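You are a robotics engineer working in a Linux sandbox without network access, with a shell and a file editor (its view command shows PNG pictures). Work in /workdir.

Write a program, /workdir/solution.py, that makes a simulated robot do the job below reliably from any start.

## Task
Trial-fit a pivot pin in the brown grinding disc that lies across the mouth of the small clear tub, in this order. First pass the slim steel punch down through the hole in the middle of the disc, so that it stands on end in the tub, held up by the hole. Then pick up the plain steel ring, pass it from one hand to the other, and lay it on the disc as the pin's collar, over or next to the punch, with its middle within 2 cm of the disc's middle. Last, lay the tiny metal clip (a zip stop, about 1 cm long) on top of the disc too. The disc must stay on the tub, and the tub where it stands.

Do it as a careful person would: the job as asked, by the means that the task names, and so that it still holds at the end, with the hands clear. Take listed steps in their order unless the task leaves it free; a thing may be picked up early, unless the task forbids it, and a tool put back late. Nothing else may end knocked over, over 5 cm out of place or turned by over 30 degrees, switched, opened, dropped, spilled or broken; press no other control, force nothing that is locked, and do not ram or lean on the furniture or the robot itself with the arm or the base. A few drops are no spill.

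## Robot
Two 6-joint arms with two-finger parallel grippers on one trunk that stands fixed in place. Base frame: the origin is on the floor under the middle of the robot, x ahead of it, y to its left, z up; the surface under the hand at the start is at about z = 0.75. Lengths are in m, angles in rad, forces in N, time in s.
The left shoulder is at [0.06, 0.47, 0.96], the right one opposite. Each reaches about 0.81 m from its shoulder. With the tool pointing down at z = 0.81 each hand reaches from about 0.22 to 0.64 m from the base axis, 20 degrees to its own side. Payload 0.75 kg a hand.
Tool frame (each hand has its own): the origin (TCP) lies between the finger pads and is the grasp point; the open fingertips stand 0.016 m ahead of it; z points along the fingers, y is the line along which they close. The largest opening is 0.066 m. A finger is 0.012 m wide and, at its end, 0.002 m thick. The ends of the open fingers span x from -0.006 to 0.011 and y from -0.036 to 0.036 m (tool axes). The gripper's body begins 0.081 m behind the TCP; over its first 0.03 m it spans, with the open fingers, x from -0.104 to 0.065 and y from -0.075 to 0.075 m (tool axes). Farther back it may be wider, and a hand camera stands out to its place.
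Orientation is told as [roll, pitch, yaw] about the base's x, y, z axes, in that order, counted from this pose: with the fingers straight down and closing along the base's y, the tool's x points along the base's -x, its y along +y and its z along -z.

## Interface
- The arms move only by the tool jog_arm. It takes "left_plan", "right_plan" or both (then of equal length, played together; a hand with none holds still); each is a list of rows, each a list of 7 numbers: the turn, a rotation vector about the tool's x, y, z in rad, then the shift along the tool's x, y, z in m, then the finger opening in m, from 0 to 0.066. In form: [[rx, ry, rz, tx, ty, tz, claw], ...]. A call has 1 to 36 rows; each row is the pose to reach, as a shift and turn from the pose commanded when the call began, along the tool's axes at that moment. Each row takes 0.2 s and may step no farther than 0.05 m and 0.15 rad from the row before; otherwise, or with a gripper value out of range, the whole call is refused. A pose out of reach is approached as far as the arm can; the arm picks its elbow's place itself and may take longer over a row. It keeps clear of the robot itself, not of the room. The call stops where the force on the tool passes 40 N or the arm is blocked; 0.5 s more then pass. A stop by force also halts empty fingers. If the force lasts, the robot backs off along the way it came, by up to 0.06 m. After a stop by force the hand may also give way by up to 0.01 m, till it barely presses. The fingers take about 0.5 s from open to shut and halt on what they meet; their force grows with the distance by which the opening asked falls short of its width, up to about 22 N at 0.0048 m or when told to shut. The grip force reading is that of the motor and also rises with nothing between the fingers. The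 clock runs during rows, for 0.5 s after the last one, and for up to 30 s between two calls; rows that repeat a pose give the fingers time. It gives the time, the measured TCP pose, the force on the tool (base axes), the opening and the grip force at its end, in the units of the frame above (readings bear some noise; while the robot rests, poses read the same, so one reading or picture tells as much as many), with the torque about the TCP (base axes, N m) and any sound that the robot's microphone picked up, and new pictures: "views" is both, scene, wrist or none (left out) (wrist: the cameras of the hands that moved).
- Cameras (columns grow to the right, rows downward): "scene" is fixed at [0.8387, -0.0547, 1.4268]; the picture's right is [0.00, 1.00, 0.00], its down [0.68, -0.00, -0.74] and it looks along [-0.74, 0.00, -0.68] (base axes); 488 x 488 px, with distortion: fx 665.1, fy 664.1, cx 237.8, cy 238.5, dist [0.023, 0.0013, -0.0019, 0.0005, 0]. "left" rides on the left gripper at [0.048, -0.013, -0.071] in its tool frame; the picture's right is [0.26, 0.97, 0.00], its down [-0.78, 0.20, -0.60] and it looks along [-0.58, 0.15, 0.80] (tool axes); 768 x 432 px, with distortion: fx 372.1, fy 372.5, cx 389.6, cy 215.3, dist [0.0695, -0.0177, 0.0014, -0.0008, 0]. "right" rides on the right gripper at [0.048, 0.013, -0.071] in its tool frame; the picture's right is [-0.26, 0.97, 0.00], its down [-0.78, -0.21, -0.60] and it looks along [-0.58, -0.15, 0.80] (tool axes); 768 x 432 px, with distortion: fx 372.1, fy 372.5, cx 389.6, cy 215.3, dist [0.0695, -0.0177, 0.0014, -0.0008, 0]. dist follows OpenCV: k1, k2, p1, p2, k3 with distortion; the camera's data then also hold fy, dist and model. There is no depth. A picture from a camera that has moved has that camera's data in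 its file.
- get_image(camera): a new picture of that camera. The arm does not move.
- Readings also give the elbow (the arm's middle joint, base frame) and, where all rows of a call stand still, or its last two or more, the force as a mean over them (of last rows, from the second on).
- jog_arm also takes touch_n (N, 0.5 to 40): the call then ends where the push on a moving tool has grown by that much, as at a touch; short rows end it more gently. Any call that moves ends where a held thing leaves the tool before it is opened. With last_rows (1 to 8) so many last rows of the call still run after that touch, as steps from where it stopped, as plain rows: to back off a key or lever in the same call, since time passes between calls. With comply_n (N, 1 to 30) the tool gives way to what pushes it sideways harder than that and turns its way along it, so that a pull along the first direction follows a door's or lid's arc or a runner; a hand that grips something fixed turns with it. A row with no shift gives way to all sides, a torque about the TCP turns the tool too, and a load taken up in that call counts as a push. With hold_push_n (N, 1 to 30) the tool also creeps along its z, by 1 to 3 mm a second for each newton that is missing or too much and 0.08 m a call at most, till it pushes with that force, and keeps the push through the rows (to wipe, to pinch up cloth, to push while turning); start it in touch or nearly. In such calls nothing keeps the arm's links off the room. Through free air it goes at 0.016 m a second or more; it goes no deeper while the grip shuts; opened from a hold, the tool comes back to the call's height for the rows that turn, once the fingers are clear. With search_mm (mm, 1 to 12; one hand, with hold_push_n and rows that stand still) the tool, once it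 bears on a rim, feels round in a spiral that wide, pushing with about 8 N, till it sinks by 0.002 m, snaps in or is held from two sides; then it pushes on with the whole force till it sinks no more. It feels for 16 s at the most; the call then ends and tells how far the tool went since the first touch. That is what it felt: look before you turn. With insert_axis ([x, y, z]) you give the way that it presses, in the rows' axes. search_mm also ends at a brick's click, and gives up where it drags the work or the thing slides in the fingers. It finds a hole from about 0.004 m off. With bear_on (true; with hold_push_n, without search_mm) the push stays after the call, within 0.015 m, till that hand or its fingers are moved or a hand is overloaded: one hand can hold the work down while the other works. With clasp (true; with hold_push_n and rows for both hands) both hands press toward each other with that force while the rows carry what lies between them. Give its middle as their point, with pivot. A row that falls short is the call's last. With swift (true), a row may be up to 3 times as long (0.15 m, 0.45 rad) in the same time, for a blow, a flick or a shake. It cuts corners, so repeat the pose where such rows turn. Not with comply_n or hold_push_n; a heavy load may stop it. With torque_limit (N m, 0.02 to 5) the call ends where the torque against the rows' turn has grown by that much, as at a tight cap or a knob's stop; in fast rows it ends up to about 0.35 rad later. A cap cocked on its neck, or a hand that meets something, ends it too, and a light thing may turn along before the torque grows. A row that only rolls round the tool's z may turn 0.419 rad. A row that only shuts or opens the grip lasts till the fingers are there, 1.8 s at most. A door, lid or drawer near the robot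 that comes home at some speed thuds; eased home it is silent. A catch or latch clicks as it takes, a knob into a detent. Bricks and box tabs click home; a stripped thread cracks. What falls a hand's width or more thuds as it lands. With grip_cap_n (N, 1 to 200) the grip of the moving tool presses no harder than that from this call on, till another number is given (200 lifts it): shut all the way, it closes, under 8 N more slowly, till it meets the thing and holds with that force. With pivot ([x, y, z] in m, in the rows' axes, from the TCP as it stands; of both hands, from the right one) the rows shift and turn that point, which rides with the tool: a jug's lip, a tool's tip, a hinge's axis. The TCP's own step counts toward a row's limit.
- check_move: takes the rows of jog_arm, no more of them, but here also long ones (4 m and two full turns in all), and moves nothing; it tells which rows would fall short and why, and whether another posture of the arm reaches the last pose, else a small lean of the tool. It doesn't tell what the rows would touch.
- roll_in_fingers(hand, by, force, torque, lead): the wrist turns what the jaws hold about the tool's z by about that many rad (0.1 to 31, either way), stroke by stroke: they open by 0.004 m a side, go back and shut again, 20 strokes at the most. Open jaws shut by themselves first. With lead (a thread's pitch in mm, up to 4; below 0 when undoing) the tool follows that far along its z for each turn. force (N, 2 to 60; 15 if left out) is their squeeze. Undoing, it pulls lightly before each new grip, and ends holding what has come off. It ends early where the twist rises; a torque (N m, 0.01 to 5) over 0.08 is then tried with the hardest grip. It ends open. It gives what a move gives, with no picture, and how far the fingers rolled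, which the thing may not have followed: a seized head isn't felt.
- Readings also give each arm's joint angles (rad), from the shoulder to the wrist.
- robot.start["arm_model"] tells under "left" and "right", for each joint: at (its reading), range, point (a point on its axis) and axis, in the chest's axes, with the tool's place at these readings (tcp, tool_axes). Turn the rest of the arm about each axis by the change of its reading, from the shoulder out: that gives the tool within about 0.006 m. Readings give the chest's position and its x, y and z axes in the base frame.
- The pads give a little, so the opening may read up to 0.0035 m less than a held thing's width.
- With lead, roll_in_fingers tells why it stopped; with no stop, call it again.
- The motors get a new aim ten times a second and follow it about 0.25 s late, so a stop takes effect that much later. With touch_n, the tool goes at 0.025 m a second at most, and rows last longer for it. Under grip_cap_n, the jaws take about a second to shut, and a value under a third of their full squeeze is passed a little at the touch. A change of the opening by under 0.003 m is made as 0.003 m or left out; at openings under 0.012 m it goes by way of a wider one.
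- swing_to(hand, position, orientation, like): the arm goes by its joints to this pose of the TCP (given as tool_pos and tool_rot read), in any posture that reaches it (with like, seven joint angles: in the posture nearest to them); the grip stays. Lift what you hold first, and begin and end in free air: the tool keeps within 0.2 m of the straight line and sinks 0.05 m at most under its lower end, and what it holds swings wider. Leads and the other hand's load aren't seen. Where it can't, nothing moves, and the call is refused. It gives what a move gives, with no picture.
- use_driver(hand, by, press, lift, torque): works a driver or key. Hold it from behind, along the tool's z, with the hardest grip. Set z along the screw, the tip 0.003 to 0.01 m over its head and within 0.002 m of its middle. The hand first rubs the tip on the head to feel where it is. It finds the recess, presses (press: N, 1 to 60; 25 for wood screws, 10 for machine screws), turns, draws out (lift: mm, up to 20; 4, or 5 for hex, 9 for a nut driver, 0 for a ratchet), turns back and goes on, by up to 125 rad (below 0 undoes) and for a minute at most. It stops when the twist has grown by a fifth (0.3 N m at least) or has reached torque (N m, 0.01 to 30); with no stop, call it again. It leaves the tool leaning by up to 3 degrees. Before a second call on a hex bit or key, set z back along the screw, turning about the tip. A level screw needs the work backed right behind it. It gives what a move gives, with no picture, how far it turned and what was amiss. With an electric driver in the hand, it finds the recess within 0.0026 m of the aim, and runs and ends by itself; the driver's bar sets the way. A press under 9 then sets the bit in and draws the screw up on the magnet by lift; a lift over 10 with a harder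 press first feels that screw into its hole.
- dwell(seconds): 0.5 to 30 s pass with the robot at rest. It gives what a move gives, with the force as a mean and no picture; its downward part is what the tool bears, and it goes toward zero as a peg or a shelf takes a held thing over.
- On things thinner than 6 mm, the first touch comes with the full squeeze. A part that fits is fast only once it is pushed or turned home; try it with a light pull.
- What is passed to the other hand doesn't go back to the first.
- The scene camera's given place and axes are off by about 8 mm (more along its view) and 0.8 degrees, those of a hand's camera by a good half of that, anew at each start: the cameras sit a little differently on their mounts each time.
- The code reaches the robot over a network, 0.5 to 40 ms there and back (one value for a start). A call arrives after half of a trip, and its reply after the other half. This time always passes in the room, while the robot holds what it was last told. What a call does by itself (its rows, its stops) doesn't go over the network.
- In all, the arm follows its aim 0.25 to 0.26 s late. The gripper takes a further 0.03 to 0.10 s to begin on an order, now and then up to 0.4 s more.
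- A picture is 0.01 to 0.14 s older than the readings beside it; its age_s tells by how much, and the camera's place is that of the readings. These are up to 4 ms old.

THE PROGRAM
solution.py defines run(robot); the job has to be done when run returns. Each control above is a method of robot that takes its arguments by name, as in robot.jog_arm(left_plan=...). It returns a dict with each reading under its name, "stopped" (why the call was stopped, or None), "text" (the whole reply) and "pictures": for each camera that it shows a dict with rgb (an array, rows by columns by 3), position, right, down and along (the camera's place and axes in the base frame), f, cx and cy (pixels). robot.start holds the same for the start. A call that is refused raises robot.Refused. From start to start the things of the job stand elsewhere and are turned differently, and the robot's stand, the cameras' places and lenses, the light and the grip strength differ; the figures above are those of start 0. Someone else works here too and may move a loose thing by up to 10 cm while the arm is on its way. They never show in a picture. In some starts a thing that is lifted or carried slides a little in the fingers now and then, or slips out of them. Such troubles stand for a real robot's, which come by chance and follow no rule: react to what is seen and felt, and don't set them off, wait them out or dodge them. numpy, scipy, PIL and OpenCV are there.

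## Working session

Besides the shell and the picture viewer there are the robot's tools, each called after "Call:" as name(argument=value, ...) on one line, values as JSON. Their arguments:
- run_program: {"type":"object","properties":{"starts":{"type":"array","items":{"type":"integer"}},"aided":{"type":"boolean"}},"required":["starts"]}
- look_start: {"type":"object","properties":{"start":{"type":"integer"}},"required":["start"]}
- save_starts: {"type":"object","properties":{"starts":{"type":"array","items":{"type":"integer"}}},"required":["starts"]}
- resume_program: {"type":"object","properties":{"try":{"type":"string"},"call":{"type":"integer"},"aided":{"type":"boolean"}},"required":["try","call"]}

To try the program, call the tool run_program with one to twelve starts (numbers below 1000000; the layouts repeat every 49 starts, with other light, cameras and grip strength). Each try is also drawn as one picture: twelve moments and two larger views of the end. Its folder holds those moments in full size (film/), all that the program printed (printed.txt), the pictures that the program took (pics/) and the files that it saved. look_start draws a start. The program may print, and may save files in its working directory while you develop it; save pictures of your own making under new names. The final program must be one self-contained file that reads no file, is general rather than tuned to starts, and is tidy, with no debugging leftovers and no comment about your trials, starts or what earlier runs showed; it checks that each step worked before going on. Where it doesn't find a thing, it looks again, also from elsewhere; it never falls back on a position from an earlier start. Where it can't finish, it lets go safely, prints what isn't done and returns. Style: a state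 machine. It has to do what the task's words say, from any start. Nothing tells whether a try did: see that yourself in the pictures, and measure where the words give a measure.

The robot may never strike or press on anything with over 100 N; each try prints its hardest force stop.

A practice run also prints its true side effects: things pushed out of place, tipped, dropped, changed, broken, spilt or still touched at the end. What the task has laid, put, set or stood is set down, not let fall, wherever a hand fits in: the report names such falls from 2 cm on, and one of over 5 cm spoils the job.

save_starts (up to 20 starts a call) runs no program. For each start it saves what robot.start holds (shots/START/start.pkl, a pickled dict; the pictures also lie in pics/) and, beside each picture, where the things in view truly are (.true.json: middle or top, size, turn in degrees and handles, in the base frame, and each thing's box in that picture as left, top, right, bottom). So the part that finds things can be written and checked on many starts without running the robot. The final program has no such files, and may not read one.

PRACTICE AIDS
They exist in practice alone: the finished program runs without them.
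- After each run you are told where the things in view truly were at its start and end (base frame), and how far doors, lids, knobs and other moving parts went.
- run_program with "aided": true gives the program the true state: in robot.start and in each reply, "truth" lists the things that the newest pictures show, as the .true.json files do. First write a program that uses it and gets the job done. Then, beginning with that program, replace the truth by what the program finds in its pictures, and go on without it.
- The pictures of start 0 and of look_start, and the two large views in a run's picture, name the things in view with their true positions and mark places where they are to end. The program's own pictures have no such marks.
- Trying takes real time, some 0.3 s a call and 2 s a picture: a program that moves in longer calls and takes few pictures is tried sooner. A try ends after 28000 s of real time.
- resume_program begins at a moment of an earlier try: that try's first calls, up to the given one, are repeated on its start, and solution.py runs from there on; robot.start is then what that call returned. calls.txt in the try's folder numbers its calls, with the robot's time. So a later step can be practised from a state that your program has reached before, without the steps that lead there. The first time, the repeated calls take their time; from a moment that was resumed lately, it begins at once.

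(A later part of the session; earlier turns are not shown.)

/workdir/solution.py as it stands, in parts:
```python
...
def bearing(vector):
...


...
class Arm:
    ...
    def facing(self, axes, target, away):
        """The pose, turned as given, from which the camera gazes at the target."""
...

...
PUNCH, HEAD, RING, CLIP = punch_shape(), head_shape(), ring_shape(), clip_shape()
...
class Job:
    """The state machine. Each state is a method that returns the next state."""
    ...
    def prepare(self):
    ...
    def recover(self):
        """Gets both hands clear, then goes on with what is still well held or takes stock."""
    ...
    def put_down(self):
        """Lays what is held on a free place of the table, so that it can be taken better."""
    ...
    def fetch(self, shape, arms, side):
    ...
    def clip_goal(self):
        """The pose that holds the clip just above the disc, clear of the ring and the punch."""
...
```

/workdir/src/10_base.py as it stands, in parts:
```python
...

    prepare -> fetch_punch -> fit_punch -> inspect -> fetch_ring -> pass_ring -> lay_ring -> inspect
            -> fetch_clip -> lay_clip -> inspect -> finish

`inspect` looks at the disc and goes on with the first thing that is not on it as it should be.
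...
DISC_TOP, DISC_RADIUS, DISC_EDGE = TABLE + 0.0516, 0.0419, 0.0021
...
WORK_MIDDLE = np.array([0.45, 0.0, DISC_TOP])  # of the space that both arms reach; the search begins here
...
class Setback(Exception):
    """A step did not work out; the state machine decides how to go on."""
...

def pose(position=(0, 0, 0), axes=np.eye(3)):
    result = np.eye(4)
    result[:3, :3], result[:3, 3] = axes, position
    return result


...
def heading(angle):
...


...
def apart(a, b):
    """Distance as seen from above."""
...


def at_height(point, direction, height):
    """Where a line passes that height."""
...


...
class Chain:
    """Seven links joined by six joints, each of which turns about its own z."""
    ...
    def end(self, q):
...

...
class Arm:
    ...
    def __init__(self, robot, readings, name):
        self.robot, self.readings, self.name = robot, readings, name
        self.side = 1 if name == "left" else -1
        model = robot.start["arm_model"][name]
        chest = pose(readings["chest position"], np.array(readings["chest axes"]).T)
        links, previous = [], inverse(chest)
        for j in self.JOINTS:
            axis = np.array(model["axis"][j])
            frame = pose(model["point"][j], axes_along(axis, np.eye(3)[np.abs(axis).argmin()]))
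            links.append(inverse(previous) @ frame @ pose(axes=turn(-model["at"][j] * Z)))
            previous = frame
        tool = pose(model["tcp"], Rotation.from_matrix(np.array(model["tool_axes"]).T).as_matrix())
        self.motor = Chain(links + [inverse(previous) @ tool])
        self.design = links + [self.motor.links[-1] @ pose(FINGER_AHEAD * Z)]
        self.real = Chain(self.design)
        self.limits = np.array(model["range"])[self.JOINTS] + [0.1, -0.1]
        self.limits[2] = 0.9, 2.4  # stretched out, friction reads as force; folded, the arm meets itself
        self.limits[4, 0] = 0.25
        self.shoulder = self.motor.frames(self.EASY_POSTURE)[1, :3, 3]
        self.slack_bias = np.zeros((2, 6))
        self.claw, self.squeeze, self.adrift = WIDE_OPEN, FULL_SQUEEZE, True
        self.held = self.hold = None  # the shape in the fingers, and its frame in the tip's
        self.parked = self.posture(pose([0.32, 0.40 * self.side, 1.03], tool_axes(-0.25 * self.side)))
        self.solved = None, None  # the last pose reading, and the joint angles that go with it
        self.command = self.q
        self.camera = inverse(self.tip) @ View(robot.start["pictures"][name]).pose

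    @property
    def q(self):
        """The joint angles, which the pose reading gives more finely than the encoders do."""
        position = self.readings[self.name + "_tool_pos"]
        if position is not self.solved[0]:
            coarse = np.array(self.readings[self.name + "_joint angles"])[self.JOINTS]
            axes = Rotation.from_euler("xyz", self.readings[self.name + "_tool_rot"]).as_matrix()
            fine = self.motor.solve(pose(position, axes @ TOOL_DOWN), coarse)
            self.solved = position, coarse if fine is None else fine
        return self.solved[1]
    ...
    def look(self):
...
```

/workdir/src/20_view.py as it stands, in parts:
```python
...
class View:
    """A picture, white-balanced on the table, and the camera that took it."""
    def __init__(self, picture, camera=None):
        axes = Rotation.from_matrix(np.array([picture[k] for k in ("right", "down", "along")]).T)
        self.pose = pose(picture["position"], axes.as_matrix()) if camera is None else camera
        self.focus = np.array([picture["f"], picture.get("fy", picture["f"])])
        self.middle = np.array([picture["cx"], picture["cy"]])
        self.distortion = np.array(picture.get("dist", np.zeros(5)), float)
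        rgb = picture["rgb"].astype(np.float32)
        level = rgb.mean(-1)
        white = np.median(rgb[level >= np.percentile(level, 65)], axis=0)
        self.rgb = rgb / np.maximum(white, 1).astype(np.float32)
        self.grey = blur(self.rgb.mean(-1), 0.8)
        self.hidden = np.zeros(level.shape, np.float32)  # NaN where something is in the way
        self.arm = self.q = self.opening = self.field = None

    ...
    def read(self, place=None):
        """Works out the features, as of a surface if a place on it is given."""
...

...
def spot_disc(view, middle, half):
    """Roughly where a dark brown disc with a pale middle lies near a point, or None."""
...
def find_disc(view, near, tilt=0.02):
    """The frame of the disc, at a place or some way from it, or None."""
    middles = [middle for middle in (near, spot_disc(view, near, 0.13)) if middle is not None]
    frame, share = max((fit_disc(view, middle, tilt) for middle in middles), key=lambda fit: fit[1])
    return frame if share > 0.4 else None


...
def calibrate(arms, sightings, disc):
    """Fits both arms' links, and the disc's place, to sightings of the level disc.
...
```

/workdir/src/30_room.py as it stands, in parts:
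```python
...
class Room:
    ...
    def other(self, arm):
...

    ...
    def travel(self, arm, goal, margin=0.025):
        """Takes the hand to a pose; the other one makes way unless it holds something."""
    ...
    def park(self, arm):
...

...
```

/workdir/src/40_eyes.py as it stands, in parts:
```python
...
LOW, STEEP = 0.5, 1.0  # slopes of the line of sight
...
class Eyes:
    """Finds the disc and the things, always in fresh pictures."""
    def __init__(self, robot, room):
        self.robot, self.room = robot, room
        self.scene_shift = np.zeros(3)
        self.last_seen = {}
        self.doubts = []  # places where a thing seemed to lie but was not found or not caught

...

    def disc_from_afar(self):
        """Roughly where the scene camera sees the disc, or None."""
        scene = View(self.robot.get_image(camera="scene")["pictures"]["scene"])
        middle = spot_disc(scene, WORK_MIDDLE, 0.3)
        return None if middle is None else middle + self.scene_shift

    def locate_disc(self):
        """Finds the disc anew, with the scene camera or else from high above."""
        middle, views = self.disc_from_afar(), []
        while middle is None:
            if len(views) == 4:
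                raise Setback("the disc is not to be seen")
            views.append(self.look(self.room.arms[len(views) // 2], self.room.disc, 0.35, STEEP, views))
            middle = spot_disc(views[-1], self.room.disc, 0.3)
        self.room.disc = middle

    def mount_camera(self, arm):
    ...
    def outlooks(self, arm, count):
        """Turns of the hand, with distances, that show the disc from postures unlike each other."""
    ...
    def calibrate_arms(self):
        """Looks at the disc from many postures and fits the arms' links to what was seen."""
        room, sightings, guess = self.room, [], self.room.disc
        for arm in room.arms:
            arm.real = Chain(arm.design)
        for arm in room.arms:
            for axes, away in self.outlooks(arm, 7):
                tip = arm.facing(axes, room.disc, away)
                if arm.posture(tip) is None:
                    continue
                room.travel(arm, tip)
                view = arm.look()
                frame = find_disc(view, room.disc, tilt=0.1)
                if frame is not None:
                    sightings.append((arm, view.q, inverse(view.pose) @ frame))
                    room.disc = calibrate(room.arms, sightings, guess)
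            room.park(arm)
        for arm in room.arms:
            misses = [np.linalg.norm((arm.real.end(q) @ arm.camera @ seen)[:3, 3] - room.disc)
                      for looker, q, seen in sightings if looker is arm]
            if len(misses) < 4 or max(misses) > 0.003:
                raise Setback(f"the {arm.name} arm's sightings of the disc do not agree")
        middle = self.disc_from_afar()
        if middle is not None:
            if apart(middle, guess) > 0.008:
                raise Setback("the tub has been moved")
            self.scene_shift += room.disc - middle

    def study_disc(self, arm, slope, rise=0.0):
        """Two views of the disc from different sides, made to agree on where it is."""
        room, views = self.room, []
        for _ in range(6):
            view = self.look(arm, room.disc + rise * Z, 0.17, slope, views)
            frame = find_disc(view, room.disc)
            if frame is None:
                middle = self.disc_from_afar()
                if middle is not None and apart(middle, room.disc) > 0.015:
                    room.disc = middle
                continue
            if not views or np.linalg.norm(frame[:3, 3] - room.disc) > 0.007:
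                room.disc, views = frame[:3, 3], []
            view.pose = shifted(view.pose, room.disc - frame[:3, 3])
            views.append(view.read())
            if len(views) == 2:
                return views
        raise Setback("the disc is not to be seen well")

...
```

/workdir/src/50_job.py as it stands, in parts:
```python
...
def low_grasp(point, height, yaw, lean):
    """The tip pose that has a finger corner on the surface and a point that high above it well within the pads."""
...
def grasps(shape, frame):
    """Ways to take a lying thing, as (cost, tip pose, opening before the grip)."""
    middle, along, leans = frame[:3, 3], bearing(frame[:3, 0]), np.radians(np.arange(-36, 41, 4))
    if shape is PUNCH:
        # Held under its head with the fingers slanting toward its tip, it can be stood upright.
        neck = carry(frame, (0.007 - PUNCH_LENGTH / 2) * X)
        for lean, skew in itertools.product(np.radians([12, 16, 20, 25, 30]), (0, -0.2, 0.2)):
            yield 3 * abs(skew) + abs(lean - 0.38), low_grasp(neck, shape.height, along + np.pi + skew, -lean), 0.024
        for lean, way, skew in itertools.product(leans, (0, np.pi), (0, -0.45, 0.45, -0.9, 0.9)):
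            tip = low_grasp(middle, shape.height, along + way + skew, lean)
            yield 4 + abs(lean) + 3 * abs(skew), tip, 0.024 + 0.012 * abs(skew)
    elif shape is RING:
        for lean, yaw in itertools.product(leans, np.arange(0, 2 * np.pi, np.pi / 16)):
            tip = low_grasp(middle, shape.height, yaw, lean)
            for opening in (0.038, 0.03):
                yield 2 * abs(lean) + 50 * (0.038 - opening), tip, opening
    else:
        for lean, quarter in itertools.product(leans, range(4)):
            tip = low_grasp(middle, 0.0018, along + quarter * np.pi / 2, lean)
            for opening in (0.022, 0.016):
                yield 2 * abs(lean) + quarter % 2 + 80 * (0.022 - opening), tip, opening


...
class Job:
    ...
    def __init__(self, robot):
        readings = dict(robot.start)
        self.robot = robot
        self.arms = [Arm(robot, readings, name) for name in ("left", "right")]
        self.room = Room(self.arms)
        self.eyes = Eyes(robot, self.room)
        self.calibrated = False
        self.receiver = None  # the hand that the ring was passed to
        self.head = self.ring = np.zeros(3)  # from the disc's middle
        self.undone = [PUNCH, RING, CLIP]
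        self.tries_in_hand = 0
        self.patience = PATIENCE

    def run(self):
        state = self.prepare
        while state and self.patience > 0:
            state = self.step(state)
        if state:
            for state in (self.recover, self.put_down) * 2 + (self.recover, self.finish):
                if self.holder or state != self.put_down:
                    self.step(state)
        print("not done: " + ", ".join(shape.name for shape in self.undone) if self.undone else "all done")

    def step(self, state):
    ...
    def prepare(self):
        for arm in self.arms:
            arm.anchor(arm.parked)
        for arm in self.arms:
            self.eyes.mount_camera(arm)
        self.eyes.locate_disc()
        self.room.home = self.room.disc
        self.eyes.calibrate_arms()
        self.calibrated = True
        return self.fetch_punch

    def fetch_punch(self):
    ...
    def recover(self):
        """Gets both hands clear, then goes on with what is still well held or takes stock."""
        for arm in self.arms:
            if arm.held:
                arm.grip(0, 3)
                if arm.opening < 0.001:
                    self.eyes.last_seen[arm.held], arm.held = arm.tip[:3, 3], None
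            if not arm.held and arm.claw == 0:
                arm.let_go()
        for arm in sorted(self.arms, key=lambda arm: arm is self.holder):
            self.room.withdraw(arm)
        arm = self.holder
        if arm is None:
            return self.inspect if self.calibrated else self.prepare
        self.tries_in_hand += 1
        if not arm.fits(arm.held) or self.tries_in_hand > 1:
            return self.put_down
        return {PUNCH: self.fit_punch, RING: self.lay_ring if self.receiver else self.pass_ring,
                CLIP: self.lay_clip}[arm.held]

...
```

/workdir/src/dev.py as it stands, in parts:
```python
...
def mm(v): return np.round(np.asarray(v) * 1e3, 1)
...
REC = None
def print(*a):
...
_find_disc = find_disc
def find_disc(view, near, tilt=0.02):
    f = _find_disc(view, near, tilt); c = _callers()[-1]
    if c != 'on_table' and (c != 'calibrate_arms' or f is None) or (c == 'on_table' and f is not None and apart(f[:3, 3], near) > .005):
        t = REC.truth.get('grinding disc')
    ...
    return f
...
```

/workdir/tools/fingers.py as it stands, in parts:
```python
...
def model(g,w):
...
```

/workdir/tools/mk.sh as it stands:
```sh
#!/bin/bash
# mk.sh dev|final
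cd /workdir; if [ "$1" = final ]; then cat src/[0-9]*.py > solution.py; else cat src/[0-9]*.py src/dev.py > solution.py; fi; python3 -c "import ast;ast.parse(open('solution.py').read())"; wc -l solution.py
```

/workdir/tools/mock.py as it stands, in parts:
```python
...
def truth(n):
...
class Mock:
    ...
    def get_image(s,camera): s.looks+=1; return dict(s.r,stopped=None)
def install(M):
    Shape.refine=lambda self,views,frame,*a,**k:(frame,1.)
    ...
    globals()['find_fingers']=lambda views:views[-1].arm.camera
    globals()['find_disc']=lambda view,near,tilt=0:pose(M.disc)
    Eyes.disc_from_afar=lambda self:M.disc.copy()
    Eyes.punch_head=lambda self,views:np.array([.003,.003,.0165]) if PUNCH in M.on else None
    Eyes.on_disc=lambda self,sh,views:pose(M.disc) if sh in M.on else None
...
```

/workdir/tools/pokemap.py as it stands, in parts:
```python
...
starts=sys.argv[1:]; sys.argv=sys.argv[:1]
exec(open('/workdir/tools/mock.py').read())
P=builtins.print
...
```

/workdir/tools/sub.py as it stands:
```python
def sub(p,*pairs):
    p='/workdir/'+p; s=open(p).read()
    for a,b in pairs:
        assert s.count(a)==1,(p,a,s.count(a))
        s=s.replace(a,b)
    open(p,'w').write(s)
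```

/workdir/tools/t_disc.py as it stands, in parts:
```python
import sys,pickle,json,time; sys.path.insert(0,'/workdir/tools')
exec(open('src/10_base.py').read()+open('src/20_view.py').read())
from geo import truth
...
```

```bash
cd /workdir && cat > /tmp/ed.py <<'EOF'
exec(open('tools/sub.py').read())
sub('src/10_base.py',
('''    prepare -> fetch_punch -> fit_punch -> inspect -> fetch_ring -> pass_ring -> lay_ring -> inspect
            -> fetch_clip -> lay_clip -> inspect -> finish
''','''    prepare -> survey -> fetch_punch -> fit_punch -> inspect -> fetch_ring -> pass_ring -> lay_ring
            -> inspect -> fetch_clip -> lay_clip -> inspect -> finish
'''),
('''def pose(position''','''def squared(columns):
    """The true turn nearest to three rounded axes."""
    return Rotation.from_matrix(np.array(columns).T).as_matrix()


def pose(position'''),
('np.array(readings["chest axes"]).T)','squared(readings["chest axes"]))'),
('Rotation.from_matrix(np.array(model["tool_axes"]).T).as_matrix())','squared(model["tool_axes"]))'))
sub('src/20_view.py',
('''        axes = Rotation.from_matrix(np.array([picture[k] for k in ("right", "down", "along")]).T)
        self.pose = pose(picture["position"], axes.as_matrix()) if camera is None else camera
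''','''        axes = squared([picture[k] for k in ("right", "down", "along")])
        self.pose = pose(picture["position"], axes) if camera is None else camera
'''))
sub('src/40_eyes.py',
('''        self.scene_shift = np.zeros(3)
''',''),
('''    def disc_from_afar(self):
        """Roughly where the scene camera sees the disc, or None."""
        scene = View(self.robot.get_image(camera="scene")["pictures"]["scene"])
        middle = spot_disc(scene, WORK_MIDDLE, 0.3)
        return None if middle is None else middle + self.scene_shift

    def locate_disc(self):
        """Finds the disc anew, with the scene camera or else from high above."""
        middle, views = self.disc_from_afar(), []
        while middle is None:
            if len(views) == 4:
                raise Setback("the disc is not to be seen")
            views.append(self.look(self.room.arms[len(views) // 2], self.room.disc, 0.35, STEEP, views))
            middle = spot_disc(views[-1], self.room.disc, 0.3)
        self.room.disc = middle
''','''    def locate_disc(self, arms):
        """Finds the disc anew with a hand's camera. An arm may hide it from the scene's, which only gives a hint."""
        hint = spot_disc(View(self.robot.get_image(camera="scene")["pictures"]["scene"]), WORK_MIDDLE, 0.15)
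        targets = [hint] * (hint is not None) + [self.room.disc, WORK_MIDDLE]
        targets += list(WORK_MIDDLE + 0.13 * heading(np.arange(6) * np.pi / 3))
        views = []
        for arm, target in zip(itertools.cycle(arms), targets):
            views.append(self.look(arm, target, 0.28, STEEP, views[-1:]))
            frame = find_disc(views[-1], target, tilt=0.1, least=0.55)
            if frame is not None and apart(frame[:3, 3], WORK_MIDDLE) < 0.3:
                self.room.disc = at_height(views[-1].eye, frame[:3, 3] - views[-1].eye, DISC_TOP)
                return
        raise Setback("the disc is not to be seen")
'''),
('''        for arm in room.arms:
            arm.real = Chain(arm.design)
        for arm in room.arms:
            for axes, away in self.outlooks(arm, 7):
''','''        for arm in room.arms:
            room.park(room.other(arm))
            for axes, away in self.outlooks(arm, 7):
'''),
('''                    room.disc = calibrate(room.arms, sightings, guess)
            room.park(arm)
''','''                    room.disc = calibrate(room.arms, sightings, guess)
'''),
('''        middle = self.disc_from_afar()
        if middle is not None:
            if apart(middle, guess) > 0.008:
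                raise Setback("the tub has been moved")
            self.scene_shift += room.disc - middle
''','''        arm, q, _ = sightings[0]
        room.travel(arm, arm.real.end(q))
        frame = find_disc(arm.look(), room.disc)
        if frame is None or apart(frame[:3, 3], room.disc) > 0.004:
            raise Setback("the disc is not where it was at the first look")
'''),
('''            if frame is None:
                middle = self.disc_from_afar()
                if middle is not None and apart(middle, room.disc) > 0.015:
                    room.disc = middle
                continue
''','''            if frame is None:
                self.locate_disc([arm])
                views = []
                continue
'''))
sub('src/20_view.py',
('def find_disc(view, near, tilt=0.02):','def find_disc(view, near, tilt=0.02, least=0.4):'),
('return frame if share > 0.4 else None','return frame if share > least else None'))
sub('src/50_job.py',
('''        for lean, quarter in itertools.product(leans, range(4)):
            tip = low_grasp(middle, 0.0018, along + quarter * np.pi / 2, lean)
            for opening in (0.022, 0.016):
                yield 2 * abs(lean) + quarter % 2 + 80 * (0.022 - opening), tip, opening
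''','''        for lean, quarter, skew in itertools.product(leans, range(4), np.radians([0, -15, 15, -30, 30, 45])):
            tip = low_grasp(middle, 0.0018, along + quarter * np.pi / 2 + skew, lean)
            for opening in (0.022, 0.016):
                yield 2 * abs(lean) + quarter % 2 + 3 * abs(skew) + 80 * (0.022 - opening), tip, opening
'''),
('''        self.calibrated = False
''','''        self.afresh = self.prepare  # the state to go on with after a setback that leaves the hands empty
'''),
('''        if state:
            for state in (self.recover, self.put_down) * 2 + (self.recover, self.finish):
                if self.holder or state != self.put_down:
                    self.step(state)
''','''        if state:
            self.give_up()
'''),
('''    @property
    def holder(self):''','''    def give_up(self):
        """Lays down what is still held and takes both hands away."""
        self.step(self.recover)
        for _ in range(2):
            if self.holder:
                self.step(self.put_down)
                self.step(self.recover)
        self.step(self.finish)

    @property
    def holder(self):'''),
('''        self.eyes.locate_disc()
        self.room.home = self.room.disc
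        self.eyes.calibrate_arms()
        self.calibrated = True
        return self.fetch_punch
''','''        self.afresh = self.survey
        return self.survey

    def survey(self):
        """Finds the disc and calibrates both arms on it."""
        for arm in self.arms:
            arm.real = Chain(arm.design)
        self.eyes.locate_disc(self.arms)
        self.room.home = self.room.disc
        self.eyes.calibrate_arms()
        self.afresh = self.inspect
        return self.fetch_punch
'''),
('''            self.eyes.locate_disc()
            raise Setback("the disc is not where it was")''','''            self.eyes.locate_disc([room.other(arm)])
            raise Setback("the disc is not where it was")'''),
('return self.inspect if self.calibrated else self.prepare','return self.afresh'))
sub('src/dev.py',
('''def find_disc(view, near, tilt=0.02):
    f = _find_disc(view, near, tilt);''','''def find_disc(view, near, tilt=0.02, least=0.4):
    f = _find_disc(view, near, tilt, least);'''))
sub('tools/mock.py',
("lambda view,near,tilt=0:pose(M.disc)","lambda view,near,tilt=0,least=0:pose(M.disc)"),
("    Eyes.disc_from_afar=lambda self:M.disc.copy()\n",""))
EOF
python3 /tmp/ed.py && awk 'length>120 {print FILENAME": "FNR}' src/[0-9]*.py; python3 tools/farmap.py | sed -n 2p; for a in "40 42" "41 44" "43 7" "33 1"; do python3 tools/mock.py $a & done; wait
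```

```text
clip  [0.701, 0.701, 0.701, 0.701, 0.701, 0.701]
41 [punch l lean 16 s0.2 c0.0] l:0.2 [ring l lean 0 s0.0 c0.0] meet [37  3 91] s0.7 r:0.1 [clip r lean 0 s0.0 c0.0] r:0.0 all done | t 466 calls 127 looks 48 cpu 39
43 [punch l lean 20 s0.0 c0.0] l:0.0 [ring l lean 8 s0.0 c0.0] meet [40  7 92] s0.5 r:0.2 [clip r lean 0 s0.0 c0.0] r:0.0 all done | t 431 calls 120 looks 49 cpu 39
33 [punch l lean 25 s0.0 c0.0] l:0.0 [ring l lean 4 s0.1 c0.0] meet [37  8 90] s0.3 r:0.0 [clip r lean 0 s0.0 c0.0] r:0.0 all done | t 467 calls 133 looks 52 cpu 42
40 [punch l lean 0 s0.0 c0.0] put down l:0.0 [punch l lean 20 s0.0 c0.0] l:0.1 [ring l lean 20 s0.0 c0.0] meet [42  4 92] s0.5 r:0.1 [clip r lean 24 s0.1 c0.2] r:0.0 all done | t 574 calls 160 looks 56 cpu 45
7 [punch l lean 20 s0.3 c0.0] l:0.2 [ring l lean 8 s0.0 c0.0] meet [40 -1 86] s0.6 r:0.2 [clip r lean 0 s0.0 c0.0] r:0.0 all done | t 452 calls 127 looks 48 cpu 38
1 [punch r lean 12 s0.1 c0.1] r:0.0 [ring l lean 4 s0.0 c0.0] meet [41  7 92] s0.6 r:0.0 [clip r lean 0 s0.0 c0.0] r:0.0 all done | t 455 calls 125 looks 49 cpu 36
44 [punch l lean 12 s0.0 c0.0] put down l:0.0 [punch l lean 20 s0.0 c0.0] l:0.5 [ring l lean 40 s0.3 c0.3] meet [39  8 89] s0.4 r:0.1 [clip r lean 36 s0.2 c0.9] r:0.0 all done | t 609 calls 168 looks 60 cpu 43
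42 [punch l lean 16 s0.0 c0.3] l:0.2 [ring l lean 16 s0.0 c0.0] meet [38  6 91] s0.5 r:0.0 [clip r lean 20 s0.0 c0.1] r:0.0 all done | t 521 calls 135 looks 57 cpu 39
```

```bash
cd /workdir && tools/mk.sh dev
```

```text
1861 solution.py
```

Call:
run_program(starts=[40,42,89,91], aided=true)

```text
start 40: the program ran to its end; ended at 626 s after 231 calls; force stops 0; side effects: none; picture: runs/034_start40/film.png
truly, at the start (base frame, m): steel punch middle [0.501, 0.197, 0.754], turned -75.0 degrees; small lidded tub middle [0.485, -0.06, 0.774], turned -90.0 degrees; steel ring middle [0.567, 0.118, 0.752], turned -135.0 degrees; grinding disc middle [0.485, -0.06, 0.8], turned -90.0 degrees; zip stop middle [0.652, -0.277, 0.751], turned -104.0 degrees; lid middle [0.405, -0.47, 0.758], turned -90.0 degrees; lid middle [0.555, -0.48, 0.847], turned -90.0 degrees; parts jar middle [0.555, -0.48, 0.797], turned -90.0 degrees; left lid clip middle [0.715, -0.338, 0.798], turned to -0.0 degrees (shut 0.0, open 100.0)
truly, at the end (base frame, m): steel punch middle [0.483, -0.058, 0.786], turned 144.0 degrees; small lidded tub middle [0.485, -0.06, 0.774], turned -90.0 degrees; steel ring middle [0.482, -0.056, 0.804], turned 117.0 degrees; grinding disc middle [0.485, -0.06, 0.8], turned -90.0 degrees; zip stop middle [0.487, -0.089, 0.803], turned -13.0 degrees; lid middle [0.405, -0.47, 0.758], turned -90.0 degrees; lid middle [0.555, -0.48, 0.847], turned -90.0 degrees; parts jar middle [0.555, -0.48, 0.797], turned -90.0 degrees
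truly, parts that move: left lid clip turns from 0 (shut) to 100 (open) degrees: -0 at the start, -0 to -0 on the way, -0 at the end; stapler arm turns from 0 (shut) to 9 (open) degrees: -0 at the start, -0 to -0 on the way, -0 at the end
[231] all done
calls 231 looks 56 time 626.2 cpu 43

start 42: the program ran to its end; ended at 550 s after 194 calls; force stops 0; side effects: none; picture: runs/034_start42/film.png
truly, at the start (base frame, m): steel punch middle [0.308, 0.074, 0.754], turned -102.0 degrees; small lidded tub middle [0.41, -0.132, 0.774], turned -90.0 degrees; steel ring middle [0.436, 0.011, 0.752], turned -57.0 degrees; grinding disc middle [0.41, -0.132, 0.8], turned -90.0 degrees; zip stop middle [0.456, -0.434, 0.751], turned 73.0 degrees; lid middle [0.48, -0.552, 0.847], turned -90.0 degrees; parts jar middle [0.48, -0.552, 0.797], turned -90.0 degrees; lid middle [0.33, -0.542, 0.758], turned -90.0 degrees; left lid clip middle [0.64, -0.41, 0.798], turned to -0.0 degrees (shut 0.0, open 100.0); lid middle [0.64, -0.497, 0.809], turned -90.0 degrees; clip-lid box middle [0.64, -0.497, 0.78], turned -90.0 degrees
truly, at the end (base frame, m): steel punch middle [0.409, -0.134, 0.786], turned -67.0 degrees; small lidded tub middle [0.41, -0.132, 0.774], turned -90.0 degrees; steel ring middle [0.411, -0.136, 0.804], turned 46.0 degrees; grinding disc middle [0.41, -0.132, 0.8], turned -90.0 degrees; zip stop middle [0.395, -0.108, 0.803], turned 133.0 degrees; lid middle [0.48, -0.552, 0.847], turned -90.0 degrees; lid middle [0.33, -0.542, 0.758], turned -90.0 degrees; parts jar middle [0.48, -0.552, 0.797], turned -90.0 degrees; left lid clip middle [0.64, -0.41, 0.798], turned to -0.0 degrees (shut 0.0, open 100.0); lid middle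 [0.64, -0.497, 0.809], turned -90.0 degrees; clip-lid box middle [0.64, -0.497, 0.78], turned -90.0 degrees
truly, parts that move: left lid clip turns from 0 (shut) to 100 (open) degrees: -0 at the start, -0 to -0 on the way, -0 at the end; right lid clip turns from 0 (shut) to 100 (open) degrees: -0 at the start, -0 to -0 on the way, -0 at the end
[194] all done
calls 194 looks 49 time 550.0 cpu 37

start 89: the program ran to its end; ended at 524 s after 192 calls; force stops 0; side effects: none; picture: runs/034_start89/film.png
truly, at the start (base frame, m): steel punch middle [0.501, 0.197, 0.754], turned -75.0 degrees; small lidded tub middle [0.485, -0.06, 0.774], turned -90.0 degrees; steel ring middle [0.567, 0.118, 0.752], turned -135.0 degrees; grinding disc middle [0.485, -0.06, 0.8], turned -90.0 degrees; zip stop middle [0.652, -0.277, 0.751], turned -104.0 degrees; lid middle [0.405, -0.47, 0.758], turned -90.0 degrees; lid middle [0.555, -0.48, 0.847], turned -90.0 degrees; parts jar middle [0.555, -0.48, 0.797], turned -90.0 degrees; left lid clip middle [0.715, -0.338, 0.798], turned to -0.0 degrees (shut 0.0, open 100.0)
truly, at the end (base frame, m): steel punch middle [0.483, -0.06, 0.786], turned -135.0 degrees; small lidded tub middle [0.485, -0.06, 0.774], turned -90.0 degrees; steel ring middle [0.482, -0.064, 0.804], turned 126.0 degrees; grinding disc middle [0.485, -0.06, 0.8], turned -90.0 degrees; zip stop middle [0.485, -0.09, 0.803], turned -14.0 degrees; lid middle [0.405, -0.47, 0.758], turned -90.0 degrees; lid middle [0.555, -0.48, 0.847], turned -90.0 degrees; parts jar middle [0.555, -0.48, 0.797], turned -90.0 degrees
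truly, parts that move: left lid clip turns from 0 (shut) to 100 (open) degrees: -0 at the start, -0 to -0 on the way, -0 at the end; stapler arm turns from 0 (shut) to 9 (open) degrees: -0 at the start, -0 to -0 on the way, -0 at the end
[192] all done
calls 192 looks 48 time 523.6 cpu 36

start 91: the program ran to its end; ended at 574 s after 199 calls; force stops 0; side effects: none; picture: runs/034_start91/film.png
truly, at the start (base frame, m): steel punch middle [0.308, 0.074, 0.754], turned -102.0 degrees; small lidded tub middle [0.41, -0.132, 0.774], turned -90.0 degrees; steel ring middle [0.436, 0.011, 0.752], turned -57.0 degrees; grinding disc middle [0.41, -0.132, 0.8], turned -90.0 degrees; zip stop middle [0.456, -0.434, 0.751], turned 73.0 degrees; lid middle [0.48, -0.552, 0.847], turned -90.0 degrees; lid middle [0.33, -0.542, 0.758], turned -90.0 degrees; parts jar middle [0.48, -0.552, 0.797], turned -90.0 degrees; left lid clip middle [0.64, -0.41, 0.798], turned to -0.0 degrees (shut 0.0, open 100.0); lid middle [0.64, -0.497, 0.809], turned -90.0 degrees; clip-lid box middle [0.64, -0.497, 0.78], turned -90.0 degrees; right lid clip middle [0.64, -0.584, 0.798], turned to -0.0 degrees (shut 0.0, open 100.0)
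truly, at the end (base frame, m): steel punch middle [0.408, -0.134, 0.786], turned -99.0 degrees; small lidded tub middle [0.41, -0.132, 0.774], turned -90.0 degrees; steel ring middle [0.408, -0.136, 0.804], turned 28.0 degrees; grinding disc middle [0.41, -0.132, 0.8], turned -90.0 degrees; zip stop middle [0.397, -0.106, 0.803], turned 133.0 degrees; lid middle [0.48, -0.552, 0.847], turned -90.0 degrees; lid middle [0.33, -0.542, 0.758], turned -90.0 degrees; parts jar middle [0.48, -0.552, 0.797], turned -90.0 degrees; left lid clip middle [0.64, -0.41, 0.798], turned to -0.0 degrees (shut 0.0, open 100.0); lid middle [0.64, -0.497, 0.809], turned -90.0 degrees; clip-lid box middle [0.64, -0.497, 0.78], turned -90.0 degrees
truly, parts that move: left lid clip turns from 0 (shut) to 100 (open) degrees: -0 at the start, -0 to -0 on the way, -0 at the end; right lid clip turns from 0 (shut) to 100 (open) degrees: -0 at the start, -0 to -0 on the way, -0 at the end; stapler arm turns from 0 (shut) to 9 (open) degrees: -0 at the start, -0 to -0 on the way, -0 at the end
[199] all done
calls 199 looks 58 time 574.2 cpu 44
```

```bash
cd /workdir && cat > exp/skew.py <<'EOF'

def _skew_run(self):
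    self.prepare(); self.survey(); arm = self.arms[1]; global grasps
    for want in (45, 30, 60, 45, 75, 60, 30):
        def grasps(shape, frame):
            along = bearing(frame[:3, 0])
            for way, sign, lean in itertools.product((0, np.pi), (1, -1), (40, 36, -36)):
                yield (lean != 40) * 1., low_grasp(frame[:3, 3], 0.0018, along + way + sign * np.radians(want), np.radians(lean)), 0.022
        try:
            self.fetch(CLIP, {arm: 0}, -1)
            tip = arm.tip; o = arm.opening
            self.room.travel(arm, arm.facing(self.clip_goal()[:3, :3], self.room.disc, 0.19)); o2 = arm.opening
            t = REC.truth['zip stop']
            _bi.print('skew', want, 'lean %.0f' % np.degrees(np.arccos(-tip[2, 2])), 'open', mm(o), mm(o2), 'z', t['centre'][2], 'tilt', t.get('tilt'))
            self.put_down()
        except Setback as e:
            _bi.print('skew', want, e); self.recover()
            if self.holder: self.put_down()
Job.run = _skew_run
EOF
tools/mk.sh dev && cat exp/skew.py >> solution.py
```

```text
1861 solution.py
```

Call:
run_program(starts=[40,44], aided=true)

```text
start 40: the program ran to its end; ended at 664 s after 277 calls; force stops 0; side effects: none; picture: runs/035_start40/film.png
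truly, at the start (base frame, m): steel punch middle [0.501, 0.197, 0.754], turned -75.0 degrees; small lidded tub middle [0.485, -0.06, 0.774], turned -90.0 degrees; steel ring middle [0.567, 0.118, 0.752], turned -135.0 degrees; grinding disc middle [0.485, -0.06, 0.8], turned -90.0 degrees; zip stop middle [0.652, -0.277, 0.751], turned -104.0 degrees; lid middle [0.405, -0.47, 0.758], turned -90.0 degrees; lid middle [0.555, -0.48, 0.847], turned -90.0 degrees; parts jar middle [0.555, -0.48, 0.797], turned -90.0 degrees; left lid clip middle [0.715, -0.338, 0.798], turned to -0.0 degrees (shut 0.0, open 100.0)
truly, at the end (base frame, m): steel punch middle [0.501, 0.197, 0.754], turned -75.0 degrees; small lidded tub middle [0.485, -0.06, 0.774], turned -90.0 degrees; steel ring middle [0.567, 0.118, 0.752], turned -135.0 degrees; grinding disc middle [0.485, -0.06, 0.8], turned -90.0 degrees; lid middle [0.555, -0.48, 0.847], turned -90.0 degrees; parts jar middle [0.555, -0.48, 0.797], turned -90.0 degrees; lid middle [0.405, -0.47, 0.758], turned -90.0 degrees; left lid clip middle [0.715, -0.338, 0.798], turned to -0.0 degrees (shut 0.0, open 100.0); lid middle [0.715, -0.425, 0.809], turned -90.0 degrees; clip-lid box middle [0.715, -0.425, 0.78], turned -90.0 degrees; open gusset bag middle [0.79, -0.22, 0.778]; right lid clip middle [0.715, -0.512, 0.798], turned to -0.0 degrees (shut 0.0, open 100.0); open gusset bag middle [0.79, -0.11, 0.778]; flour scoop middle [0.855, -0.41, 0.771], turned -90.0 degrees
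truly, parts that move: left lid clip turns from 0 (shut) to 100 (open) degrees: -0 at the start, -0 to -0 on the way, -0 at the end; stapler arm turns from 0 (shut) to 9 (open) degrees: -0 at the start, -0 to -0 on the way, -0 at the end; right lid clip turns from 0 (shut) to 100 (open) degrees: -0 at the start, -0 to -0 on the way, -0 at the end
skew 45 lean 37 open 4.0 4.0 z 0.873 tilt 0
skew 30 lean 40 open 4.0 4.0 z 0.869 tilt 2
skew 60 the fingers have not caught the clip: they read 0.0000 m
skew 45 the fingers have not caught the clip: they read 0.0000 m
skew 75 lean 40 open 11.4 11.4 z 0.869 tilt 1
skew 60 the fingers have not caught the clip: they read 0.0000 m
skew 30 lean 40 open 4.8 4.8 z 0.868 tilt 2
calls 277 looks 78 time 663.8 cpu 41

start 44: the program ran to its end; ended at 634 s after 272 calls; force stops 0; side effects: none; picture: runs/035_start44/film.png
truly, at the start (base frame, m): steel punch middle [0.549, 0.159, 0.754], turned -3.0 degrees; small lidded tub middle [0.529, -0.11, 0.774], turned -90.0 degrees; steel ring middle [0.608, 0.041, 0.752], turned -143.0 degrees; grinding disc middle [0.529, -0.11, 0.8], turned -90.0 degrees; zip stop middle [0.67, -0.268, 0.751], turned -118.0 degrees
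truly, at the end (base frame, m): steel punch middle [0.549, 0.159, 0.754], turned -3.0 degrees; small lidded tub middle [0.529, -0.11, 0.774], turned -90.0 degrees; steel ring middle [0.608, 0.041, 0.752], turned -143.0 degrees; grinding disc middle [0.529, -0.11, 0.8], turned -90.0 degrees; zip stop middle [0.505, -0.317, 0.751], turned 149.0 degrees; lid middle [0.449, -0.52, 0.758], turned -90.0 degrees; lid middle [0.599, -0.53, 0.847], turned -90.0 degrees; parts jar middle [0.599, -0.53, 0.797], turned -90.0 degrees; left lid clip middle [0.759, -0.388, 0.798], turned to -0.0 degrees (shut 0.0, open 100.0); open gusset bag middle [0.79, -0.27, 0.778]; lid middle [0.759, -0.475, 0.809], turned -90.0 degrees; clip-lid box middle [0.759, -0.475, 0.78], turned -90.0 degrees; open gusset bag middle [0.79, -0.16, 0.778]; right lid clip middle [0.759, -0.562, 0.798], turned to -0.0 degrees (shut 0.0, open 100.0); flour scoop middle [0.899, -0.46, 0.771], turned -90.0 degrees
truly, parts that move: left lid clip turns from 0 (shut) to 100 (open) degrees: -0 at the start, -0 to -0 on the way, -0 at the end; stapler arm turns from 0 (shut) to 9 (open) degrees: -0 at the start, -0 to -0 on the way, -0 at the end; right lid clip turns from 0 (shut) to 100 (open) degrees: -0 at the start, -0 to -0 on the way, -0 at the end
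skew 45 lean 37 open 3.8 3.8 z 0.873 tilt 10
skew 30 lean 41 open 3.7 3.7 z 0.866 tilt 2
skew 60 the fingers have not caught the clip: they read 0.0000 m
skew 45 the fingers have not caught the clip: they read 0.0000 m
skew 75 lean 40 open 11.0 10.9 z 0.867 tilt 1
skew 60 the fingers have not caught the clip: they read 0.0000 m
skew 30 lean 40 open 4.7 4.7 z 0.866 tilt 2
calls 272 looks 75 time 634.4 cpu 39
```

```bash
cd /workdir && cat > /tmp/ed.py <<'EOF'
exec(open('tools/sub.py').read())
sub('src/50_job.py',
('''        for lean, quarter, skew in itertools.product(leans, range(4), np.radians([0, -15, 15, -30, 30, 45])):
            tip = low_grasp(middle, 0.0018, along + quarter * np.pi / 2 + skew, lean)
            for opening in (0.022, 0.016):
                yield 2 * abs(lean) + quarter % 2 + 3 * abs(skew) + 80 * (0.022 - opening), tip, opening
''','''        # Best taken across its width or else its length; far out, the hand has to lean askew of both.
        skews = {0: 0, 15: 0.8, -15: 0.8, 30: 1.6, -30: 1.6, 45: 4, -45: 4, 75: 1.8, -75: 1.8, 90: 1}
        for lean, way, (skew, cost) in itertools.product(leans, (0, np.pi), skews.items()):
            tip = low_grasp(middle, 0.0018, along + way + np.radians(skew), lean)
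            for opening in (0.022, 0.016):
                yield cost + 2 * abs(lean) + 80 * (0.022 - opening), tip, opening
'''))
EOF
python3 /tmp/ed.py && python3 tools/farmap.py | sed -n 2p; tools/mk.sh final && python3 /tmp/unused.py
```

```text
clip  [0.701, 0.701, 0.701, 0.701, 0.696, 0.701]
1746 solution.py
max line 119
[]
```

Call:
run_program(starts=[45,46,47,48], aided=false)

```text
start 45: the program ran to its end; ended at 607 s after 228 calls; force stops 0; side effects: none; picture: runs/036_start45/film.png
truly, at the start (base frame, m): steel punch middle [0.385, 0.04, 0.754], turned -94.0 degrees; small lidded tub middle [0.45, -0.11, 0.774], turned -90.0 degrees; steel ring middle [0.519, 0.01, 0.752], turned -11.0 degrees; grinding disc middle [0.45, -0.11, 0.8], turned -90.0 degrees; zip stop middle [0.604, -0.225, 0.751], turned -40.0 degrees; lid middle [0.37, -0.52, 0.758], turned -90.0 degrees
truly, at the end (base frame, m): steel punch middle [0.451, -0.112, 0.786], turned -40.0 degrees; small lidded tub middle [0.45, -0.11, 0.774], turned -90.0 degrees; steel ring middle [0.453, -0.116, 0.804], turned -178.0 degrees; grinding disc middle [0.45, -0.11, 0.8], turned -90.0 degrees; zip stop middle [0.426, -0.094, 0.803], turned -42.0 degrees; lid middle [0.52, -0.53, 0.847], turned -90.0 degrees; lid middle [0.37, -0.52, 0.758], turned -90.0 degrees; parts jar middle [0.52, -0.53, 0.797], turned -90.0 degrees; lid middle [0.68, -0.475, 0.809], turned -90.0 degrees; left lid clip middle [0.68, -0.388, 0.798], turned to -0.0 degrees (shut 0.0, open 100.0)
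truly, parts that move: left lid clip turns from 0 (shut) to 100 (open) degrees: -0 at the start, -0 to -0 on the way, -0 at the end; right lid clip turns from 0 (shut) to 100 (open) degrees: -0 at the start, -0 to -0 on the way, -0 at the end; digital scale tare button slides from 0 (shut) to 2 (open) mm: -0 at the start, -0 to -0 on the way, -0 at the end; stapler arm turns from 0 (shut) to 9 (open) degrees: -0 at the start, -0 to -0 on the way, -0 at the end
prepare
survey
fetch punch
fit punch
inspect
fetch ring
pass ring
lay ring
inspect
fetch clip
setback: the fingers have not caught the clip: they read 0.0000 m
recover
inspect
fetch clip
lay clip
inspect
finish
all done

start 46: the program ran to its end; ended at 569 s after 199 calls; force stops 0; side effects: none; picture: runs/036_start46/film.png
truly, at the start (base frame, m): steel punch middle [0.367, 0.183, 0.754], turned 45.0 degrees; small lidded tub middle [0.441, -0.06, 0.774], turned -90.0 degrees; steel ring middle [0.471, 0.061, 0.752], turned 118.0 degrees; grinding disc middle [0.441, -0.06, 0.8], turned -90.0 degrees; zip stop middle [0.414, -0.343, 0.751], turned -84.0 degrees; lid middle [0.511, -0.48, 0.847], turned -90.0 degrees; lid middle [0.361, -0.47, 0.758], turned -90.0 degrees; parts jar middle [0.511, -0.48, 0.797], turned -90.0 degrees; left lid clip middle [0.671, -0.338, 0.798], turned to -0.0 degrees (shut 0.0, open 100.0); lid middle [0.671, -0.425, 0.809], turned -90.0 degrees; open gusset bag middle [0.74, -0.22, 0.778]
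truly, at the end (base frame, m): steel punch middle [0.442, -0.058, 0.786], turned 56.0 degrees; small lidded tub middle [0.441, -0.06, 0.774], turned -90.0 degrees; steel ring middle [0.442, -0.058, 0.804], turned -124.0 degrees; grinding disc middle [0.441, -0.06, 0.8], turned -90.0 degrees; zip stop middle [0.412, -0.06, 0.803], turned 6.0 degrees; lid middle [0.511, -0.48, 0.847], turned -90.0 degrees; lid middle [0.361, -0.47, 0.758], turned -90.0 degrees; parts jar middle [0.511, -0.48, 0.797], turned -90.0 degrees; lid middle [0.671, -0.425, 0.809], turned -90.0 degrees; left lid clip middle [0.671, -0.338, 0.798], turned to -0.0 degrees (shut 0.0, open 100.0); right lid clip middle [0.671, -0.512, 0.798], turned to -0.0 degrees (shut 0.0, open 100.0); clip-lid box middle [0.671, -0.425, 0.78], turned -90.0 degrees
truly, parts that move: left lid clip turns from 0 (shut) to 100 (open) degrees: -0 at the start, -0 to -0 on the way, -0 at the end; right lid clip turns from 0 (shut) to 100 (open) degrees: -0 at the start, -0 to -0 on the way, -0 at the end
prepare
survey
fetch punch
fit punch
inspect
fetch ring
pass ring
lay ring
inspect
fetch clip
lay clip
inspect
finish
all done

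start 47: the program ran to its end; ended at 563 s after 207 calls; force stops 0; side effects: none; picture: runs/036_start47/film.png
truly, at the start (base frame, m): steel punch middle [0.46, 0.215, 0.754], turned 132.0 degrees; small lidded tub middle [0.439, -0.01, 0.774], turned -90.0 degrees; steel ring middle [0.533, 0.238, 0.752], turned 73.0 degrees; grinding disc middle [0.439, -0.01, 0.8], turned -90.0 degrees; zip stop middle [0.404, -0.292, 0.751], turned -147.0 degrees
truly, at the end (base frame, m): steel punch middle [0.437, -0.01, 0.786], turned 149.0 degrees; small lidded tub middle [0.439, -0.01, 0.774], turned -90.0 degrees; steel ring middle [0.434, -0.009, 0.804], turned -26.0 degrees; grinding disc middle [0.439, -0.01, 0.8], turned -90.0 degrees; zip stop middle [0.454, -0.035, 0.803], turned 122.0 degrees; lid middle [0.509, -0.43, 0.847], turned -90.0 degrees; lid middle [0.359, -0.42, 0.758], turned -90.0 degrees; parts jar middle [0.509, -0.43, 0.797], turned -90.0 degrees; lid middle [0.669, -0.375, 0.809], turned -90.0 degrees; right lid clip middle [0.669, -0.462, 0.798], turned to -0.0 degrees (shut 0.0, open 100.0); clip-lid box middle [0.669, -0.375, 0.78], turned -90.0 degrees; left lid clip middle [0.669, -0.288, 0.798], turned to -0.0 degrees (shut 0.0, open 100.0)
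truly, parts that move: left lid clip turns from 0 (shut) to 100 (open) degrees: -0 at the start, -0 to -0 on the way, -0 at the end; right lid clip turns from 0 (shut) to 100 (open) degrees: -0 at the start, -0 to -0 on the way, -0 at the end; stapler arm turns from 0 (shut) to 9 (open) degrees: -0 at the start, -0 to -0 on the way, -0 at the end
prepare
survey
fetch punch
fit punch
inspect
fetch ring
pass ring
lay ring
inspect
fetch clip
lay clip
inspect
finish
all done

start 48: the program ran to its end; ended at 602 s after 213 calls; force stops 0; side effects: none; picture: runs/036_start48/film.png
truly, at the start (base frame, m): steel punch middle [0.387, 0.121, 0.754], turned -122.0 degrees; small lidded tub middle [0.453, -0.06, 0.774], turned -90.0 degrees; steel ring middle [0.542, 0.161, 0.752], turned 11.0 degrees; grinding disc middle [0.453, -0.06, 0.8], turned -90.0 degrees; zip stop middle [0.521, -0.136, 0.751], turned 92.0 degrees; lid middle [0.523, -0.48, 0.847], turned -90.0 degrees; lid middle [0.373, -0.47, 0.758], turned -90.0 degrees; parts jar middle [0.523, -0.48, 0.797], turned -90.0 degrees; left lid clip middle [0.683, -0.338, 0.798], turned to -0.0 degrees (shut 0.0, open 100.0)
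truly, at the end (base frame, m): steel punch middle [0.455, -0.059, 0.786], turned -15.0 degrees; small lidded tub middle [0.453, -0.06, 0.774], turned -90.0 degrees; steel ring middle [0.458, -0.058, 0.804], turned 135.0 degrees; grinding disc middle [0.453, -0.06, 0.8], turned -90.0 degrees; zip stop middle [0.425, -0.06, 0.803], turned 1.0 degrees; lid middle [0.523, -0.48, 0.847], turned -90.0 degrees; lid middle [0.373, -0.47, 0.758], turned -90.0 degrees; parts jar middle [0.523, -0.48, 0.797], turned -90.0 degrees; lid middle [0.683, -0.425, 0.809], turned -90.0 degrees; left lid clip middle [0.683, -0.338, 0.798], turned to -0.0 degrees (shut 0.0, open 100.0)
truly, parts that move: left lid clip turns from 0 (shut) to 100 (open) degrees: -0 at the start, -0 to -0 on the way, -0 at the end; right lid clip turns from 0 (shut) to 100 (open) degrees: -0 at the start, -0 to -0 on the way, -0 at the end
prepare
survey
fetch punch
fit punch
inspect
fetch ring
pass ring
setback: the left arm was stopped: stopped in row 24 (left hand): the held thing left the tool; the commanded pose is now the measured one
recover
inspect
fetch ring
pass ring
lay ring
inspect
fetch clip
lay clip
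inspect
finish
all done
```

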